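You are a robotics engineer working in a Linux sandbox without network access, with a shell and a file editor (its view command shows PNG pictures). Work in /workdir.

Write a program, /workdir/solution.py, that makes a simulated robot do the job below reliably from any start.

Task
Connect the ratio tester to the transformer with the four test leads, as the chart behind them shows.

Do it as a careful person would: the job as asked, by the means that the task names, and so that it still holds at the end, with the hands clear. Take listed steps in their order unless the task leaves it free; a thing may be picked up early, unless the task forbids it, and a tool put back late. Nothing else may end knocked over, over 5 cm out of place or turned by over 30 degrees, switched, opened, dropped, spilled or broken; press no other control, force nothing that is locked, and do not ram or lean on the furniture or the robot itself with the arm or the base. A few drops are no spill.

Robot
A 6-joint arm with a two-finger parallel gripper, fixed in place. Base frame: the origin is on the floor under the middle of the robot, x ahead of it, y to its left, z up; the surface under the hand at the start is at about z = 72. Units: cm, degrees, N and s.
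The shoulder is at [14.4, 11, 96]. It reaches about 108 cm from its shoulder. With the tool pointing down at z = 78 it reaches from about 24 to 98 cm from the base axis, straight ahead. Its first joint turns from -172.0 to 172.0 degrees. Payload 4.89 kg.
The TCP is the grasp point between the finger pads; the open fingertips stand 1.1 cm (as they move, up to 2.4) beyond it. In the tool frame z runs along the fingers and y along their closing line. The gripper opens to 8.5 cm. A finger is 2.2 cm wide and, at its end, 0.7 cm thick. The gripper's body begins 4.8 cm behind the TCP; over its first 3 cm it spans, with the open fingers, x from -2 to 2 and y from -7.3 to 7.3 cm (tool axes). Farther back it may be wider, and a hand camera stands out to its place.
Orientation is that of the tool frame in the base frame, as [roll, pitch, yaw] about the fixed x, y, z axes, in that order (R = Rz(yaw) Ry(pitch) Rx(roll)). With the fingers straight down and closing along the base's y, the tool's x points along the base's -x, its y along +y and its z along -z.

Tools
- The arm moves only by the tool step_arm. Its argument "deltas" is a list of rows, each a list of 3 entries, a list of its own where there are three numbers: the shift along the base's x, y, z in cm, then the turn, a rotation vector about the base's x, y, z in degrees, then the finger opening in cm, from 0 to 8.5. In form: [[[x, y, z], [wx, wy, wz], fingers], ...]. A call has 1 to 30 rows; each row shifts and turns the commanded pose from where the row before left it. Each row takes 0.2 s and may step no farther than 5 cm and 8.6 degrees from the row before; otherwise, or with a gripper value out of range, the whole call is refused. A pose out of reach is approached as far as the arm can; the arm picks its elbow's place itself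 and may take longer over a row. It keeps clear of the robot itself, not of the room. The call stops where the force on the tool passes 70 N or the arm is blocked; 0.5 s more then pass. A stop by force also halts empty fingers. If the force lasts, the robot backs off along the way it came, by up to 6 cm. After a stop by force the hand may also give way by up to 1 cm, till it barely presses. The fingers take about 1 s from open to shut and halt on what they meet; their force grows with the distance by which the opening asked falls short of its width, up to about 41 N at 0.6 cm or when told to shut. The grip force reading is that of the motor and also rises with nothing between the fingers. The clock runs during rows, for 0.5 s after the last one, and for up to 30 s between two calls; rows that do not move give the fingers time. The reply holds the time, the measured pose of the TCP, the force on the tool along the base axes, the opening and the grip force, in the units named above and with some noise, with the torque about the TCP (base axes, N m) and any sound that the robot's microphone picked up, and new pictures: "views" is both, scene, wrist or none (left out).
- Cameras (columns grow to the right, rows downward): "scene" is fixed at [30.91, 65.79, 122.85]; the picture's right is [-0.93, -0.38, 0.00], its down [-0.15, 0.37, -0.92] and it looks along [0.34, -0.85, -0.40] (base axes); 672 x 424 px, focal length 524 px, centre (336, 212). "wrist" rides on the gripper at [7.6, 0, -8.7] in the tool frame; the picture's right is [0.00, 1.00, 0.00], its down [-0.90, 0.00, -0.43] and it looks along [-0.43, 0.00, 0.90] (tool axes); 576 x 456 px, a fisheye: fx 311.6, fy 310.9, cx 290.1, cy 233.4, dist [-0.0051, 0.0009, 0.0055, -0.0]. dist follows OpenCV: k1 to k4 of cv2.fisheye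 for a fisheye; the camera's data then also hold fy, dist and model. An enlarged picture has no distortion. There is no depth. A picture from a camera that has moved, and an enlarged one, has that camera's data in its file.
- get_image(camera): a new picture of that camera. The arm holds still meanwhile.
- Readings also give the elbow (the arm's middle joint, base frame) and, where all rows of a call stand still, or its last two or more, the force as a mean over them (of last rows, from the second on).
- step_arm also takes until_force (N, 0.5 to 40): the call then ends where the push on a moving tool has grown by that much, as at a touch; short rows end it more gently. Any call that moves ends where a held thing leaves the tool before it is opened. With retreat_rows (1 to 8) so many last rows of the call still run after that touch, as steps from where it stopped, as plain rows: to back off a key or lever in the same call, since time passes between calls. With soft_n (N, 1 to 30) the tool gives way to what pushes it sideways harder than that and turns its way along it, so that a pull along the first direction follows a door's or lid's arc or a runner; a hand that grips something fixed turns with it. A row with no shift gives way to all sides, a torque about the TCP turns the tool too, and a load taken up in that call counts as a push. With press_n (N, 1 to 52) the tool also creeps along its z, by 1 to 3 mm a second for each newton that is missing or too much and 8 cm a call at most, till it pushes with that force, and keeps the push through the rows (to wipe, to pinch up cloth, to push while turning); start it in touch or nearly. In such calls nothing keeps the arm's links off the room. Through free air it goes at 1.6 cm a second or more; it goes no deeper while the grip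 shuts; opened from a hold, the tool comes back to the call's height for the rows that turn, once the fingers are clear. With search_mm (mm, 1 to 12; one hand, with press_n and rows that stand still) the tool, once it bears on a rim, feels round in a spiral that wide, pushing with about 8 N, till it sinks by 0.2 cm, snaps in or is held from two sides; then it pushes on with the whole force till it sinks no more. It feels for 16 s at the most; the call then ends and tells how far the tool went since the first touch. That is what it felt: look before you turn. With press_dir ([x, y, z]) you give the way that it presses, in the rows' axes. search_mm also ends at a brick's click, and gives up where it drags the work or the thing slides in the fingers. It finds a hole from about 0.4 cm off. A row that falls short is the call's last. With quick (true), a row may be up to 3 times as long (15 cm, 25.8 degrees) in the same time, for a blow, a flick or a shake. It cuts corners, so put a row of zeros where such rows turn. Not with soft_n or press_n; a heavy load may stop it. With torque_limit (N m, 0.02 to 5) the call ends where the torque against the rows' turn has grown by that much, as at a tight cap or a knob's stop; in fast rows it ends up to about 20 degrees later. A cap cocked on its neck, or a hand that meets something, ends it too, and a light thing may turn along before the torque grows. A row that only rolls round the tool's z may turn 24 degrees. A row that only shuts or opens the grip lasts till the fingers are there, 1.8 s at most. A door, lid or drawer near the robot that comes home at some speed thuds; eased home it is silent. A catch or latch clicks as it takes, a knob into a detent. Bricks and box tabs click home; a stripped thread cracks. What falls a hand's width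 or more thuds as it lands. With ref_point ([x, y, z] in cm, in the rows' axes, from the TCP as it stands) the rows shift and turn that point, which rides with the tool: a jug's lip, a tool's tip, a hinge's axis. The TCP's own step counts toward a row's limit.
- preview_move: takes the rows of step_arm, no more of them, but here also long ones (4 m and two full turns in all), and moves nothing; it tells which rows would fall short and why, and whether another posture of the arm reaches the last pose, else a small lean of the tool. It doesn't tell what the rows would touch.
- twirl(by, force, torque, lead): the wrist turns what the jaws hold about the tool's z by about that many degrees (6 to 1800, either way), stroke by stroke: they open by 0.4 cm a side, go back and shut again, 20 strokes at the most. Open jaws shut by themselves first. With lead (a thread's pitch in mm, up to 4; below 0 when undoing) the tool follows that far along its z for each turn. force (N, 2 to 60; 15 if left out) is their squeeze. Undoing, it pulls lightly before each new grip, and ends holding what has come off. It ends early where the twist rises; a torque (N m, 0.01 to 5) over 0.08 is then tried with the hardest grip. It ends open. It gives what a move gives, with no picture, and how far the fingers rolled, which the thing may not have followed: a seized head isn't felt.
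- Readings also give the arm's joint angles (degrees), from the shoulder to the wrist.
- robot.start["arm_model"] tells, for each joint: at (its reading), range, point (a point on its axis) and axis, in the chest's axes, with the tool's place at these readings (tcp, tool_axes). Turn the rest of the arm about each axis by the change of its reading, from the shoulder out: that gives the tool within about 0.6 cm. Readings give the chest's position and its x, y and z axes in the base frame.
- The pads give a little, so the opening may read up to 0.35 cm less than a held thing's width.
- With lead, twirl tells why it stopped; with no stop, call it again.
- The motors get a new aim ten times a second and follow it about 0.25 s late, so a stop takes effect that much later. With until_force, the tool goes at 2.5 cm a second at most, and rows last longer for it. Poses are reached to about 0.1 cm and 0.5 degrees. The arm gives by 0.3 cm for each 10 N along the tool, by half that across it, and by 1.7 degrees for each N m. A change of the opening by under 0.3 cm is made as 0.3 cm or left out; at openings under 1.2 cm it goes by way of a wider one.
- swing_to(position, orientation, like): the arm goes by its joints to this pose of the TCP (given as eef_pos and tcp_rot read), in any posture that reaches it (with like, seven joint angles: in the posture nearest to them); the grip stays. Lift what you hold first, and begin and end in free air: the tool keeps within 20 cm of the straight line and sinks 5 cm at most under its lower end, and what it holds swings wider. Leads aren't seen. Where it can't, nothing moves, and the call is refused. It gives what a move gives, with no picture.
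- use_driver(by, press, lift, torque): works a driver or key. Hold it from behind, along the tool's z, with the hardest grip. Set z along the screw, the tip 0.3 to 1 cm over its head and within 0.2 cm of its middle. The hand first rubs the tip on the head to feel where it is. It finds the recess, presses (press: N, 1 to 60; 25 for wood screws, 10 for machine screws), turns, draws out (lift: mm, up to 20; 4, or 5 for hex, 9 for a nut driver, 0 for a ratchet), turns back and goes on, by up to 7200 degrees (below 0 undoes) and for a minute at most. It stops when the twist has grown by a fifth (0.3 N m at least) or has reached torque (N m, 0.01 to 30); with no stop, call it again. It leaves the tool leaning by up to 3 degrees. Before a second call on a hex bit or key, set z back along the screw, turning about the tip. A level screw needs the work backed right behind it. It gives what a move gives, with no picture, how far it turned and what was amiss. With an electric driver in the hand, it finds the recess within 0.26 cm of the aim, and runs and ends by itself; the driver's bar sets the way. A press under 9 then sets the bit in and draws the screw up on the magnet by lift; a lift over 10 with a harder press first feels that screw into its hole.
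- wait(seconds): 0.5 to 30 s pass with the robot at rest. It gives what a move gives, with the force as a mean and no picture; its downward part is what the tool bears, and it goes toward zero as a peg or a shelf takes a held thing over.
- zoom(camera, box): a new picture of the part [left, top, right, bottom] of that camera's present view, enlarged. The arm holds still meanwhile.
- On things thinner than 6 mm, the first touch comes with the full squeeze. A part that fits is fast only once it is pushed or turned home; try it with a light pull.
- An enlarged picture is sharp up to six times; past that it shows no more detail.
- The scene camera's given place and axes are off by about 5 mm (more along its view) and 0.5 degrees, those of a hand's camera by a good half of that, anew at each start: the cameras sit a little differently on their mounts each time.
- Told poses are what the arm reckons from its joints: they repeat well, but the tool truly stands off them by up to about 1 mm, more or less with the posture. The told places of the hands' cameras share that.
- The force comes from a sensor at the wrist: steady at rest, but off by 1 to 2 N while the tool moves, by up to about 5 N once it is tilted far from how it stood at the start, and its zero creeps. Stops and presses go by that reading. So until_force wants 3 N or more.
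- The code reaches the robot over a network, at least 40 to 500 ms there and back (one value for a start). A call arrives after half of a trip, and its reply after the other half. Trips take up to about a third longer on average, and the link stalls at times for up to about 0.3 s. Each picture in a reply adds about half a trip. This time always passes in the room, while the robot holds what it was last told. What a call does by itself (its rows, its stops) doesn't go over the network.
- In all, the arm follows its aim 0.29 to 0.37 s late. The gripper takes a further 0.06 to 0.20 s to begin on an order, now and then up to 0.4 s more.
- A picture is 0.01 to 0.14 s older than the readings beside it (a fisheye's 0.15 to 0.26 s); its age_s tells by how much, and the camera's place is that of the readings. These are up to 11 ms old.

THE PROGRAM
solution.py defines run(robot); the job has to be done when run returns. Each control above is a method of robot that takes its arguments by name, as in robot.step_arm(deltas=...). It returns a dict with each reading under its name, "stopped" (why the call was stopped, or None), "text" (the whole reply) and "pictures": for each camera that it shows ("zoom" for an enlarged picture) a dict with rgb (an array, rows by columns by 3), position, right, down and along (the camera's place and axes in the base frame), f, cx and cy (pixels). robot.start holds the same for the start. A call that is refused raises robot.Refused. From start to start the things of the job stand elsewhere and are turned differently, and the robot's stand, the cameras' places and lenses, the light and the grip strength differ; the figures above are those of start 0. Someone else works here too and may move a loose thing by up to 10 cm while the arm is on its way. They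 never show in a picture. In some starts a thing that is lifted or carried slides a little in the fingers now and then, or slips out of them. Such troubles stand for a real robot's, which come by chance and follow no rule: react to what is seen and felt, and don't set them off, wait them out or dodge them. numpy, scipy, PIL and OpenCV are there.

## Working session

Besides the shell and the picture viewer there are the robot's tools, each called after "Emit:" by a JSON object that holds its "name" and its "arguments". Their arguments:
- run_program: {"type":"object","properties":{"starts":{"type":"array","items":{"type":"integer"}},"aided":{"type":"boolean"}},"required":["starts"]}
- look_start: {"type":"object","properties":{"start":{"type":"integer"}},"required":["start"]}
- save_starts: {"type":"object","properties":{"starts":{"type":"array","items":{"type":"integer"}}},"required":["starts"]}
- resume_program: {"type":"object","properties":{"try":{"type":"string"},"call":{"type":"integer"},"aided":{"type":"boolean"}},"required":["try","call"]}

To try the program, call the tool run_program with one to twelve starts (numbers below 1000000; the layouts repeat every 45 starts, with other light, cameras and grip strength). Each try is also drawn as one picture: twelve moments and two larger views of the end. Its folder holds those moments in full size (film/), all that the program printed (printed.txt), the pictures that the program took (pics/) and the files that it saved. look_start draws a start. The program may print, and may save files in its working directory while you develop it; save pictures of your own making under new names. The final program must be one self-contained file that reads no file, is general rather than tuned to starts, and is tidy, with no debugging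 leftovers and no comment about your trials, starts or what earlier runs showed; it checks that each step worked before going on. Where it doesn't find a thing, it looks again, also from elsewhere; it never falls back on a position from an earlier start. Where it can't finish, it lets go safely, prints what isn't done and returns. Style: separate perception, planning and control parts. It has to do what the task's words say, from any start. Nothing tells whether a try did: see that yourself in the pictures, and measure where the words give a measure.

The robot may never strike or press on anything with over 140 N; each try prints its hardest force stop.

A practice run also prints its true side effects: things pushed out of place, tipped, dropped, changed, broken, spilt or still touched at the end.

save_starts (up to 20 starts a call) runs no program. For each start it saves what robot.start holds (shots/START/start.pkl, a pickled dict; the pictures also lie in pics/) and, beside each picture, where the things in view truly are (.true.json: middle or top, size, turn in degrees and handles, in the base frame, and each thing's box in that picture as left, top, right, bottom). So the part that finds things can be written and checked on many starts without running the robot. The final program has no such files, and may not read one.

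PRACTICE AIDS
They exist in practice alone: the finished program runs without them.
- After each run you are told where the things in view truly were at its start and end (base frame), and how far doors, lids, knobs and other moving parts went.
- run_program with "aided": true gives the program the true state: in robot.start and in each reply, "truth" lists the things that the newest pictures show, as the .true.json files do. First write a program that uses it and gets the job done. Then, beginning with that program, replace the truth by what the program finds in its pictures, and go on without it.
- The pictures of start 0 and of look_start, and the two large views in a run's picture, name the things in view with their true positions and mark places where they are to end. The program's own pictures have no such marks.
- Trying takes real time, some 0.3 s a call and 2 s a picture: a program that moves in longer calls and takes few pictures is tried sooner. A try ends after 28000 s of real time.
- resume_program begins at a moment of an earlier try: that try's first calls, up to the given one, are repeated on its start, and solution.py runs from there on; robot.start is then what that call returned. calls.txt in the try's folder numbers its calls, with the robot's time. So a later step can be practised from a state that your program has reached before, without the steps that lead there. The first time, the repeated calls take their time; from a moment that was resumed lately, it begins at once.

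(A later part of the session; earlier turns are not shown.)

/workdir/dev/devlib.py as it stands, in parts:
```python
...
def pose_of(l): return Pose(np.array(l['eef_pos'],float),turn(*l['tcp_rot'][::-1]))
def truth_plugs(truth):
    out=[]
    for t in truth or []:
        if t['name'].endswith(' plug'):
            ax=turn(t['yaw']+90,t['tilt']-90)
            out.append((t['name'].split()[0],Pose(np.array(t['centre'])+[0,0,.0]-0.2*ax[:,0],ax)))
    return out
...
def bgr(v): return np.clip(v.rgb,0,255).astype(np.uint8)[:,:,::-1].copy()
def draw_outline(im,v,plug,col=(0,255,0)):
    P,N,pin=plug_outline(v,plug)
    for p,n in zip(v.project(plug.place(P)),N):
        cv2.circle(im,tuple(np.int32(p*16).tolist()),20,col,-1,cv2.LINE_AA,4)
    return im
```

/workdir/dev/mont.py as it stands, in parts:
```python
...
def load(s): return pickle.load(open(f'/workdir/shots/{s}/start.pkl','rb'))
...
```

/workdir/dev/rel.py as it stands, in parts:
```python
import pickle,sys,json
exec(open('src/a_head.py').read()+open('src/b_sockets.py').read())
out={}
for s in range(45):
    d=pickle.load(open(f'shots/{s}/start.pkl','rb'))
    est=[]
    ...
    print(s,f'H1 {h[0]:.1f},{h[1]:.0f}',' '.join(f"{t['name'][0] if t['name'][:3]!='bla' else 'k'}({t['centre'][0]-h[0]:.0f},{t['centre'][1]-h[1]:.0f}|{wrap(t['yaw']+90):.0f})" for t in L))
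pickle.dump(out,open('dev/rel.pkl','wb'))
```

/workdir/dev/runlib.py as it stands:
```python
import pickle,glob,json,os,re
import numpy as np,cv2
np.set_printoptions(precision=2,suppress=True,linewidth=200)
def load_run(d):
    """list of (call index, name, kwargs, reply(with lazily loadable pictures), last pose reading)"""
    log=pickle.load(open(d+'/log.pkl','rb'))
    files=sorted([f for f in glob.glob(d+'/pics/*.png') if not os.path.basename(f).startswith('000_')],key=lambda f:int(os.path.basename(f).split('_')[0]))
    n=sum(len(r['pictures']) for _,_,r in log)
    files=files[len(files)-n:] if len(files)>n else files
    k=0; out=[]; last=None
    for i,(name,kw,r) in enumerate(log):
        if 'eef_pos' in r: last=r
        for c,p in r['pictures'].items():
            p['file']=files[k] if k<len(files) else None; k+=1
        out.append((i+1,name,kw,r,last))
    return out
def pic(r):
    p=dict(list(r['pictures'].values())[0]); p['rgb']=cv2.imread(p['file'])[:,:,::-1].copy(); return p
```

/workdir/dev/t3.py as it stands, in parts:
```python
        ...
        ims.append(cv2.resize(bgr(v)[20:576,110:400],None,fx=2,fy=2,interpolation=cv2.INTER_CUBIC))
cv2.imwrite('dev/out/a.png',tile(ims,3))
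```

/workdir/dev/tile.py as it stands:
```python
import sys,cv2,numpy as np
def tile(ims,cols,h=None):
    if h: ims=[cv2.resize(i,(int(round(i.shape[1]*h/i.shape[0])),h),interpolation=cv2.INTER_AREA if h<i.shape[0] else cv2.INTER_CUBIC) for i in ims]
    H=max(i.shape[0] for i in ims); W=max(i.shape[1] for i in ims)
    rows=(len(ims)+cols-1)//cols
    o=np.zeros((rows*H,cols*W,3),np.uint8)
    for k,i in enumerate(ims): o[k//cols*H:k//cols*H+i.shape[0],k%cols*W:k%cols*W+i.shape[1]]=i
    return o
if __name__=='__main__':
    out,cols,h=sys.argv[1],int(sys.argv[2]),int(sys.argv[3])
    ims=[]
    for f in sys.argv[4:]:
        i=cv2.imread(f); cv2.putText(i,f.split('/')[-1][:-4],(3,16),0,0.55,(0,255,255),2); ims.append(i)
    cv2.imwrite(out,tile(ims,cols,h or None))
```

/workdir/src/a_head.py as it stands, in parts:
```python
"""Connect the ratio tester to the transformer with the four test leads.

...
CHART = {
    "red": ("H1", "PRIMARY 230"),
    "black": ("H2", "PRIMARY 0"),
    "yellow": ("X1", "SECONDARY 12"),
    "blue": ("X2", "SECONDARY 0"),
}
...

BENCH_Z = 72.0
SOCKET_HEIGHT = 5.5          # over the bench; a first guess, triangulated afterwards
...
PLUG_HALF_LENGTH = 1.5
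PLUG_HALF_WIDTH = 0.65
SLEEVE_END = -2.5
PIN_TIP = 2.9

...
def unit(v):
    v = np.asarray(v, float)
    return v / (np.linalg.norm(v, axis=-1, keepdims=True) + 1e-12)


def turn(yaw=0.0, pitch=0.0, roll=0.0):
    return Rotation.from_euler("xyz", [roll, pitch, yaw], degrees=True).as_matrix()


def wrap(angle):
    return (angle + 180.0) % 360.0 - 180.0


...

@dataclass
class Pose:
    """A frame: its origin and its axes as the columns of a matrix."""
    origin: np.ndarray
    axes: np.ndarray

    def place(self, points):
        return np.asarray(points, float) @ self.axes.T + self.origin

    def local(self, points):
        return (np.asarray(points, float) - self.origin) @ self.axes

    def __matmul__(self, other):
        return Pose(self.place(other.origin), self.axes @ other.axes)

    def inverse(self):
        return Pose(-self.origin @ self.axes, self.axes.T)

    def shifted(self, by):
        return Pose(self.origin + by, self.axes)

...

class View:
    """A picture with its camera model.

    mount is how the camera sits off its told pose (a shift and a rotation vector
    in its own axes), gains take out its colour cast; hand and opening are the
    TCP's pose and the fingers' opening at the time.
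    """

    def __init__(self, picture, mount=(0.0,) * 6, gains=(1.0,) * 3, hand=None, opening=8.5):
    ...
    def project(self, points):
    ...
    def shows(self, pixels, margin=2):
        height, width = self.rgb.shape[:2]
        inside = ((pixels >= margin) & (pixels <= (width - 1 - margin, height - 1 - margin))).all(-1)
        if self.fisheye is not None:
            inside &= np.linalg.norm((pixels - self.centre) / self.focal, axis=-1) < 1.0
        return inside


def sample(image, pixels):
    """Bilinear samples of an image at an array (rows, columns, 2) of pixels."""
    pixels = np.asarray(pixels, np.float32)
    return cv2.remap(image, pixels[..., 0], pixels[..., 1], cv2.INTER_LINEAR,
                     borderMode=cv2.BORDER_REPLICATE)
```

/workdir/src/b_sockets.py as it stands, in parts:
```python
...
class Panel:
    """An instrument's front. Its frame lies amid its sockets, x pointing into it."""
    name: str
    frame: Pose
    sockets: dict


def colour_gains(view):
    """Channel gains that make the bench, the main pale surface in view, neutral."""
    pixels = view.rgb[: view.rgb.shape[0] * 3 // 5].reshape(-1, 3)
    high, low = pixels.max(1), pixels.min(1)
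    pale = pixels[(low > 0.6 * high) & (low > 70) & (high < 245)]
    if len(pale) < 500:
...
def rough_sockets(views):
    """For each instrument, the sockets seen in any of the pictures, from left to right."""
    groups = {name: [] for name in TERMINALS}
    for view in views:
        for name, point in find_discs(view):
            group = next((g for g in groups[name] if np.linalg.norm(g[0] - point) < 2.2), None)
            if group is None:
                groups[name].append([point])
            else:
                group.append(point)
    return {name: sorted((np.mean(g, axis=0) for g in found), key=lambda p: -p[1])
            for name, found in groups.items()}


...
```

```bash
cd /workdir && python - <<'E'
s=open('src/a_head.py').read()
s=s.replace('''class View:''','''@dataclass
class Box:
    """A solid block between the corners low and high of a frame."""
    frame: Pose
    low: tuple
    high: tuple

    def distance(self, points):
        q = self.frame.local(points)
        return np.linalg.norm(np.maximum(np.maximum(self.low - q, q - self.high), 0.0), axis=-1)

    def hides(self, points, eye):
        start = self.frame.local(eye)
        way = self.frame.local(points) - start + 1e-9
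        first, second = (self.low - start) / way, (self.high - start) / way
        enters, leaves = np.minimum(first, second).max(-1), np.maximum(first, second).min(-1)
        return (enters < leaves) & (enters < 1.0) & (leaves > 0.0)


class View:''')
s=s.replace('''BENCH_Z = 72.0''','''# Depth, width and height of each instrument.
INSTRUMENT_SIZE = {"tester": (18.0, 24.0, 13.7), "transformer": (18.0, 28.2, 13.7)}

BENCH_Z = 72.0''')
open('src/a_head.py','w').write(s)
s=open('src/b_sockets.py').read()
s=s.replace('''    sockets: dict

''','''    sockets: dict

    @property
    def box(self):
        depth, width, height = INSTRUMENT_SIZE[self.name]
        return Box(self.frame, (0.0, -width / 2, -SOCKET_HEIGHT), (depth, width / 2, height - SOCKET_HEIGHT))

''',1)
open('src/b_sockets.py','w').write(s)
E
cat > src/c_plugs.py <<'E'


# ======================================================================
# Perception: plugs and cables
# ======================================================================

def _bevelled_box(half, bevel):
    ways = unit([way for way in itertools.product((0, 1), repeat=3) if any(way)])
    corner = np.asarray(half) - bevel + bevel * ways
    return np.vstack([corner * signs for signs in itertools.product((-1, 1), repeat=3)])


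def _cone(*rings):
    angles = np.linspace(0, 2 * np.pi, 8, endpoint=False)
    return np.vstack([np.c_[np.full(8, x), r * np.cos(angles), r * np.sin(angles)] for x, r in rings])


# The convex parts of a plug, as points in its frame.
PLUG_PARTS = {
    "body": _bevelled_box((PLUG_HALF_LENGTH, PLUG_HALF_WIDTH, PLUG_HALF_WIDTH), 0.245),
    "sleeve": _cone((-PLUG_HALF_LENGTH, 0.41), (SLEEVE_END, 0.305)),
    "cable": _cone((SLEEVE_END, CABLE_RADIUS), (SLEEVE_END - 1.5, 0.25)),
}
# Weights of red, green and blue that make each lead stand out from a grey ground.
CONTRAST = {"red": (1, -1, 0), "yellow": (0, 1, -1), "blue": (-1, 0, 1), "black": (-0.3, -0.5, -0.2)}


def plug_outline(view, plug):
    """Points of the plug's frame that lie on its outline, and the outline's normals in the picture."""
    scale = view.scale(plug.origin)
    corners = {name: np.float32(view.project(plug.place(points))) for name, points in PLUG_PARTS.items()}
    hulls = {name: cv2.convexHull(pixels, returnPoints=False).ravel() for name, pixels in corners.items()}
    points, normals = [], []
    for name in ("body", "sleeve"):
        loop = np.r_[hulls[name], hulls[name][0]]
        lengths = np.r_[0, np.cumsum(np.linalg.norm(np.diff(corners[name][loop], axis=0), axis=1))]
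        for length in np.arange(0, lengths[-1], 0.04 * scale):
            edge = np.searchsorted(lengths, length, "right") - 1
            share = (length - lengths[edge]) / (lengths[edge + 1] - lengths[edge])
            blend, ends = np.array([1 - share, share]), loop[edge:edge + 2]
            pixel = tuple((blend @ corners[name][ends]).tolist())
            if all(cv2.pointPolygonTest(corners[other][hulls[other]], pixel, True) < -0.03 * scale
                   for other in hulls if other != name):
                along = unit(corners[name][ends[1]] - corners[name][ends[0]])
                points.append(blend @ PLUG_PARTS[name][ends])
                normals.append((along[1], -along[0]))
    return np.array(points), np.array(normals)


def visible_outline(view, plug):
    """The part of the outline that is in the picture and does not border on a finger."""
    points, normals = plug_outline(view, plug)
    outside = view.project(plug.place(points)) + 0.15 * view.scale(plug.origin) * normals
    usable = view.shows(outside)
    for side in (-1, 1):
        across = (side * view.opening / 2, side * (view.opening / 2 + 1.0))
        finger = view.hand.place(list(itertools.product((-1.2, 1.2), across, (-3.0, 2.5))))
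        hull = cv2.convexHull(np.float32(view.project(finger)))
        usable &= [cv2.pointPolygonTest(hull, tuple(pixel), False) < 0 for pixel in outside.tolist()]
    return points[usable], normals[usable]


def moved(pose, change):
    """The pose after a shift and a turn (yaw, pitch, roll) in its own frame."""
    return pose @ Pose(np.asarray(change[:3], float), turn(*change[3:]))


def fit_plug(view, colour, guess, slack, reaches=(0.3, 0.15, 0.08, 0.05)):
    """Fits the plug's outline to the edges in a picture: (pose, share of the outline that was found).

    slack is how far the pose may differ from guess: along its x, y, z and in yaw, pitch, roll.
    """
    scale, slack = view.scale(guess.origin), np.asarray(slack)
    contrast = cv2.GaussianBlur(view.rgb @ np.float32(CONTRAST[colour]), (0, 0), max(0.7, 0.012 * scale))
    steps = np.linspace(-1, 1, 41)
    change, found = np.zeros(6), 0.0
    for reach in reaches:
        plug = moved(guess, change * slack)
        points, normals = visible_outline(view, plug)
        if len(points) < 20:
            return guess, 0.0
        pixels, offsets = view.project(plug.place(points)), steps * max(reach * scale, 2.0)
        drops = -np.gradient(sample(contrast, pixels[:, None] + offsets[:, None] * normals[:, None]), offsets, axis=1)
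        best = (drops * (1 - 0.5 * steps ** 2)).argmax(1)
        drops = drops[np.arange(len(best)), best]
        weights = np.clip(drops / max(0.5 * np.percentile(drops, 75), 2.0), 0, 1)
        edges = pixels + offsets[best, None] * normals

        def misses(x):
            return ((view.project(moved(guess, x * slack).place(points)) - edges) * normals).sum(1) / scale

        def residuals(x):
            miss, tolerance = misses(x), 0.25 * reach
            return np.r_[weights * np.sign(miss) * np.sqrt(np.log1p((miss / tolerance) ** 2)) * tolerance / 0.03, x]

        change = least_squares(residuals, change, max_nfev=12).x
        found = np.mean((np.abs(misses(change)) < 0.03 + 0.7 / scale) & (weights > 0.5))
    return moved(guess, change * slack), float(found)


class BenchMap:
    """A picture redrawn from straight above, as the strength (0 to 1) of each lead's colour."""
    STEP = 0.1

    def __init__(self, view, frame, half_size, obstacles):
        self.frame, self.corner = frame, -np.asarray(half_size, float)
        xs, ys = (np.arange(-half, half, self.STEP) for half in half_size)
        points = frame.place(np.stack(np.meshgrid(xs, ys, [0.0], indexing="ij"), -1)[:, :, 0])
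        pixels = view.project(points)
        inner = view.opening / 2 - 0.5
        hand = [Box(view.hand, (-2.3, inner, -9.0), (2.3, 8.0, 2.6)),
                Box(view.hand, (-2.3, -8.0, -9.0), (2.3, -inner, 2.6)),
                Box(view.hand, (-4.5, -8.0, -9.0), (2.5, 8.0, -4.0))]
        self.visible = view.shows(pixels)
        for box in hand + list(obstacles):
            self.visible &= ~box.hides(points, view.eye)

        red, green, blue = np.moveaxis(sample(view.rgb, pixels), -1, 0)
        value = np.maximum(np.maximum(red, green), blue) + 15
        greyness = np.clip((0.4 - (value - 15 - np.minimum(np.minimum(red, green), blue)) / value) / 0.15, 0, 1)
        broad = cv2.getStructuringElement(cv2.MORPH_ELLIPSE, (29, 29))

        def narrow(feature):
            return cv2.morphologyEx(feature, cv2.MORPH_TOPHAT, broad)

        strengths = {
            "red": (narrow((red - np.maximum(green, blue)) / value) - 0.2) / 0.25,
            "yellow": (narrow((np.minimum(red, green) - blue) / value) - 0.15) / 0.25,
            "blue": (narrow((blue - np.maximum(red, green)) / value) - 0.15) / 0.2,
            "black": (0.72 - value / cv2.morphologyEx(value, cv2.MORPH_CLOSE, broad)) / 0.17 * greyness,
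        }
        self.leads = {colour: np.float32(np.clip(strength, 0, 1) * self.visible)
                      for colour, strength in strengths.items()}

    def cells(self, points):
        """Points as (column, row) of the map."""
        return ((self.frame.local(points)[..., :2] - self.corner) / self.STEP)[..., ::-1]

    def strength(self, colour, points):
        return sample(self.leads[colour], self.cells(points).reshape(1, -1, 2)).reshape(np.shape(points)[:-1])


def _plug_pattern(heading):
    """Weights that sum to 1 over a map of a plug with this heading, with nothing of its colour round it."""
    line = np.arange(-35, 36) * BenchMap.STEP
    x, y, _ = np.moveaxis(np.stack(np.meshgrid(line, line, [0.0], indexing="ij"), -1)[:, :, 0] @ turn(heading), -1, 0)
    y = np.abs(y)
    body = (np.abs(x) < PLUG_HALF_LENGTH) & (y < PLUG_HALF_WIDTH)
    tail = (x < -PLUG_HALF_LENGTH) & (x > -3.3) & (y < 0.25)
    beside = (y < 1.6) & (y > np.where(x < -1.9, 0.65, 1.05)) & (x > -3.0) & (x < 1.9)
    ahead = (y < 1.0) & (x > 1.9) & (x < 3.0)
    return np.float32(0.75 * body / body.sum() + 0.25 * tail / tail.sum()
                      - 0.6 * beside / beside.sum() - 0.5 * ahead / ahead.sum())


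PLUG_PATTERNS = {heading: _plug_pattern(heading) for heading in range(-180, 180, 10)}


@dataclass(eq=False)
class Plug:
    """A plug lying on the bench; score tells how clearly it was seen."""
    colour: str
    pose: Pose
    score: float


def find_plugs(view, bench, colour):
    """What may be plugs of this colour on a map of the view, the clearest first."""
    strength = np.pad(bench.leads[colour], 50)
    blobs = cv2.GaussianBlur(strength, (0, 0), 5.0)
    plugs = []
    for row, column in np.argwhere((blobs == cv2.dilate(blobs, np.ones((15, 15)))) & (blobs > 0.4))[:60]:
        patch = strength[row - 47:row + 48, column - 47:column + 48]
        matches = np.array([cv2.matchTemplate(patch, pattern, cv2.TM_CCORR) for pattern in PLUG_PATTERNS.values()])
        index, down, right = np.unravel_index(matches.argmax(), matches.shape)
        if matches.max() < 0.35:
            continue
        spot = bench.corner + (np.array([row + down, column + right]) - 62) * bench.STEP
        guess = bench.frame @ Pose(np.r_[spot, 0.0], turn(list(PLUG_PATTERNS)[index]))
        pose, found = fit_plug(view, colour, guess, (0.5, 0.4, 0.03, 12, 1, 1))
        plugs.append(Plug(colour, pose, (matches.max() + found) / 2))
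    return distinct(plugs)


def distinct(plugs):
    """The plugs, the clearest first, without second sightings of the same one."""
    kept = []
    for plug in sorted(plugs, key=lambda p: -p.score):
        if all(other.colour != plug.colour or np.linalg.norm(other.pose.origin - plug.pose.origin) > 1.4
               for other in kept):
            kept.append(plug)
    return kept
E
sed -i 's/^PIN_TIP = 2.9/PIN_TIP = 2.9\nCABLE_RADIUS = 0.2/' src/a_head.py
sed -i 's/P,N,pin=plug_outline/P,N=plug_outline/' dev/devlib.py
cat > dev/t_find.py <<'E'
from devlib import *
import time
rel=pickle.load(open('dev/rel.pkl','rb'))
T=[];F=[];ims=[];t0=time.time()
def panels(h): return [Panel('tester',Pose(h+[0,-7.5,0],np.eye(3)),{}),Panel('transformer',Pose(h+[0,-39.5,0],np.eye(3)),{})]
for s in range(50):
    if s%45 not in rel: continue
    d=pickle.load(open(f'shots/{s}/start.pkl','rb')); h,L=rel[s%45]
    v=View(d['pictures']['wrist']); v=View(v.picture,gains=colour_gains(v),hand=pose_of(d),opening=d['width'])
    b=BenchMap(v,Pose(np.array([h[0]-7,v.eye[1],72.65]),np.eye(3)),(22,32),[p.box for p in panels(h)])
    tp=truth_plugs(L); im=bgr(v); bad=False
    for c in CHART:
        P=find_plugs(v,b,c); used=set()
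        for cc,t in tp:
            if cc!=c: continue
            cell=b.cells(t.place([[2,1,0],[2,-1,0],[-3,1,0],[-3,-1,0]])).astype(int)
            vis=(cell>=0).all() and (cell[:,::-1]<b.visible.shape).all() and b.visible[cell[:,1],cell[:,0]].all()
            m=[p for p in P if np.linalg.norm(p.pose.origin-t.origin)<2]
            for p in m: used.add(id(p))
            if vis:
                T.append((m[0].score if m else 0,s,c,wrap(m[0].pose.yaw-t.yaw) if m else 0,len(m)))
                if not m or m[0].score<0.65 or abs(T[-1][3])>15: bad=True; draw_outline(im,v,t,(255,0,255))
        for p in P:
            if id(p) not in used:
                F.append((p.score,s,c,p.pose.origin-h))
                if p.score>0.5: bad=True; draw_outline(im,v,p.pose,(0,255,255))
    if bad: cv2.putText(im,str(s),(3,16),0,.6,(0,255,255),2); ims.append(im[:380])
print(time.time()-t0,len(T)); 
for t in sorted(T)[:10]: print('true',t)
print('yaw',[t for t in T if abs(t[3])>8])
for f in sorted(F,key=lambda f:-f[0])[:10]: print('false',f)
print({c:np.percentile([t[0] for t in T if t[2]==c],[5,50]) for c in CHART})
if ims: cv2.imwrite('dev/out/a.png',tile(ims[:9],3))
E
python dev/t_find.py 2>&1 | sed 's/np.float[0-9]*//g'
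```

```text
51.42691969871521 159
true ((0.9133663), 10, 'black', -1.1920234203396376, 1)
true ((0.91397303), 18, 'blue', -0.9813303778903446, 1)
true ((0.91832256), 2, 'blue', -0.10184433073888499, 1)
true ((0.92683053), 27, 'blue', -0.2202151593054964, 1)
true ((0.92918557), 47, 'blue', -0.8133286934464934, 1)
true ((0.930274), 4, 'blue', 0.592799544893154, 1)
true ((0.9315077), 23, 'blue', -0.4458904608110288, 1)
true ((0.93369484), 30, 'blue', -3.22868877343231, 1)
true ((0.9342657), 43, 'black', 1.3347703346431672, 1)
true ((0.9346263), 8, 'black', 0.24444785101502475, 1)
yaw []
false ((0.6448622), 31, 'black', array([-19.6 , -12.05,  -4.85]))
false ((0.6431329), 39, 'black', array([-17.01, -24.7 ,  -4.85]))
false ((0.64201665), 41, 'black', array([-28.6 , -28.85,  -4.85]))
false ((0.6322286), 28, 'black', array([-28.59, -30.33,  -4.85]))
false ((0.6280012), 40, 'black', array([-25.02, -24.52,  -4.85]))
false ((0.6231925), 41, 'blue', array([-20.73,   3.78,  -4.85]))
false ((0.61887807), 29, 'black', array([-28.61, -36.3 ,  -4.85]))
false ((0.6138216), 12, 'black', array([-28.67,  -3.71,  -4.85]))
false ((0.6039515), 49, 'blue', array([ 3.57, 49.24, -4.85]))
false ((0.6023357), 49, 'yellow', array([ 3.44, 47.37, -4.85]))
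{'red': array([0.95, 0.97]), 'black': array([0.93, 0.96]), 'yellow': array([0.96, 0.98]), 'blue': array([0.92, 0.95])}
```

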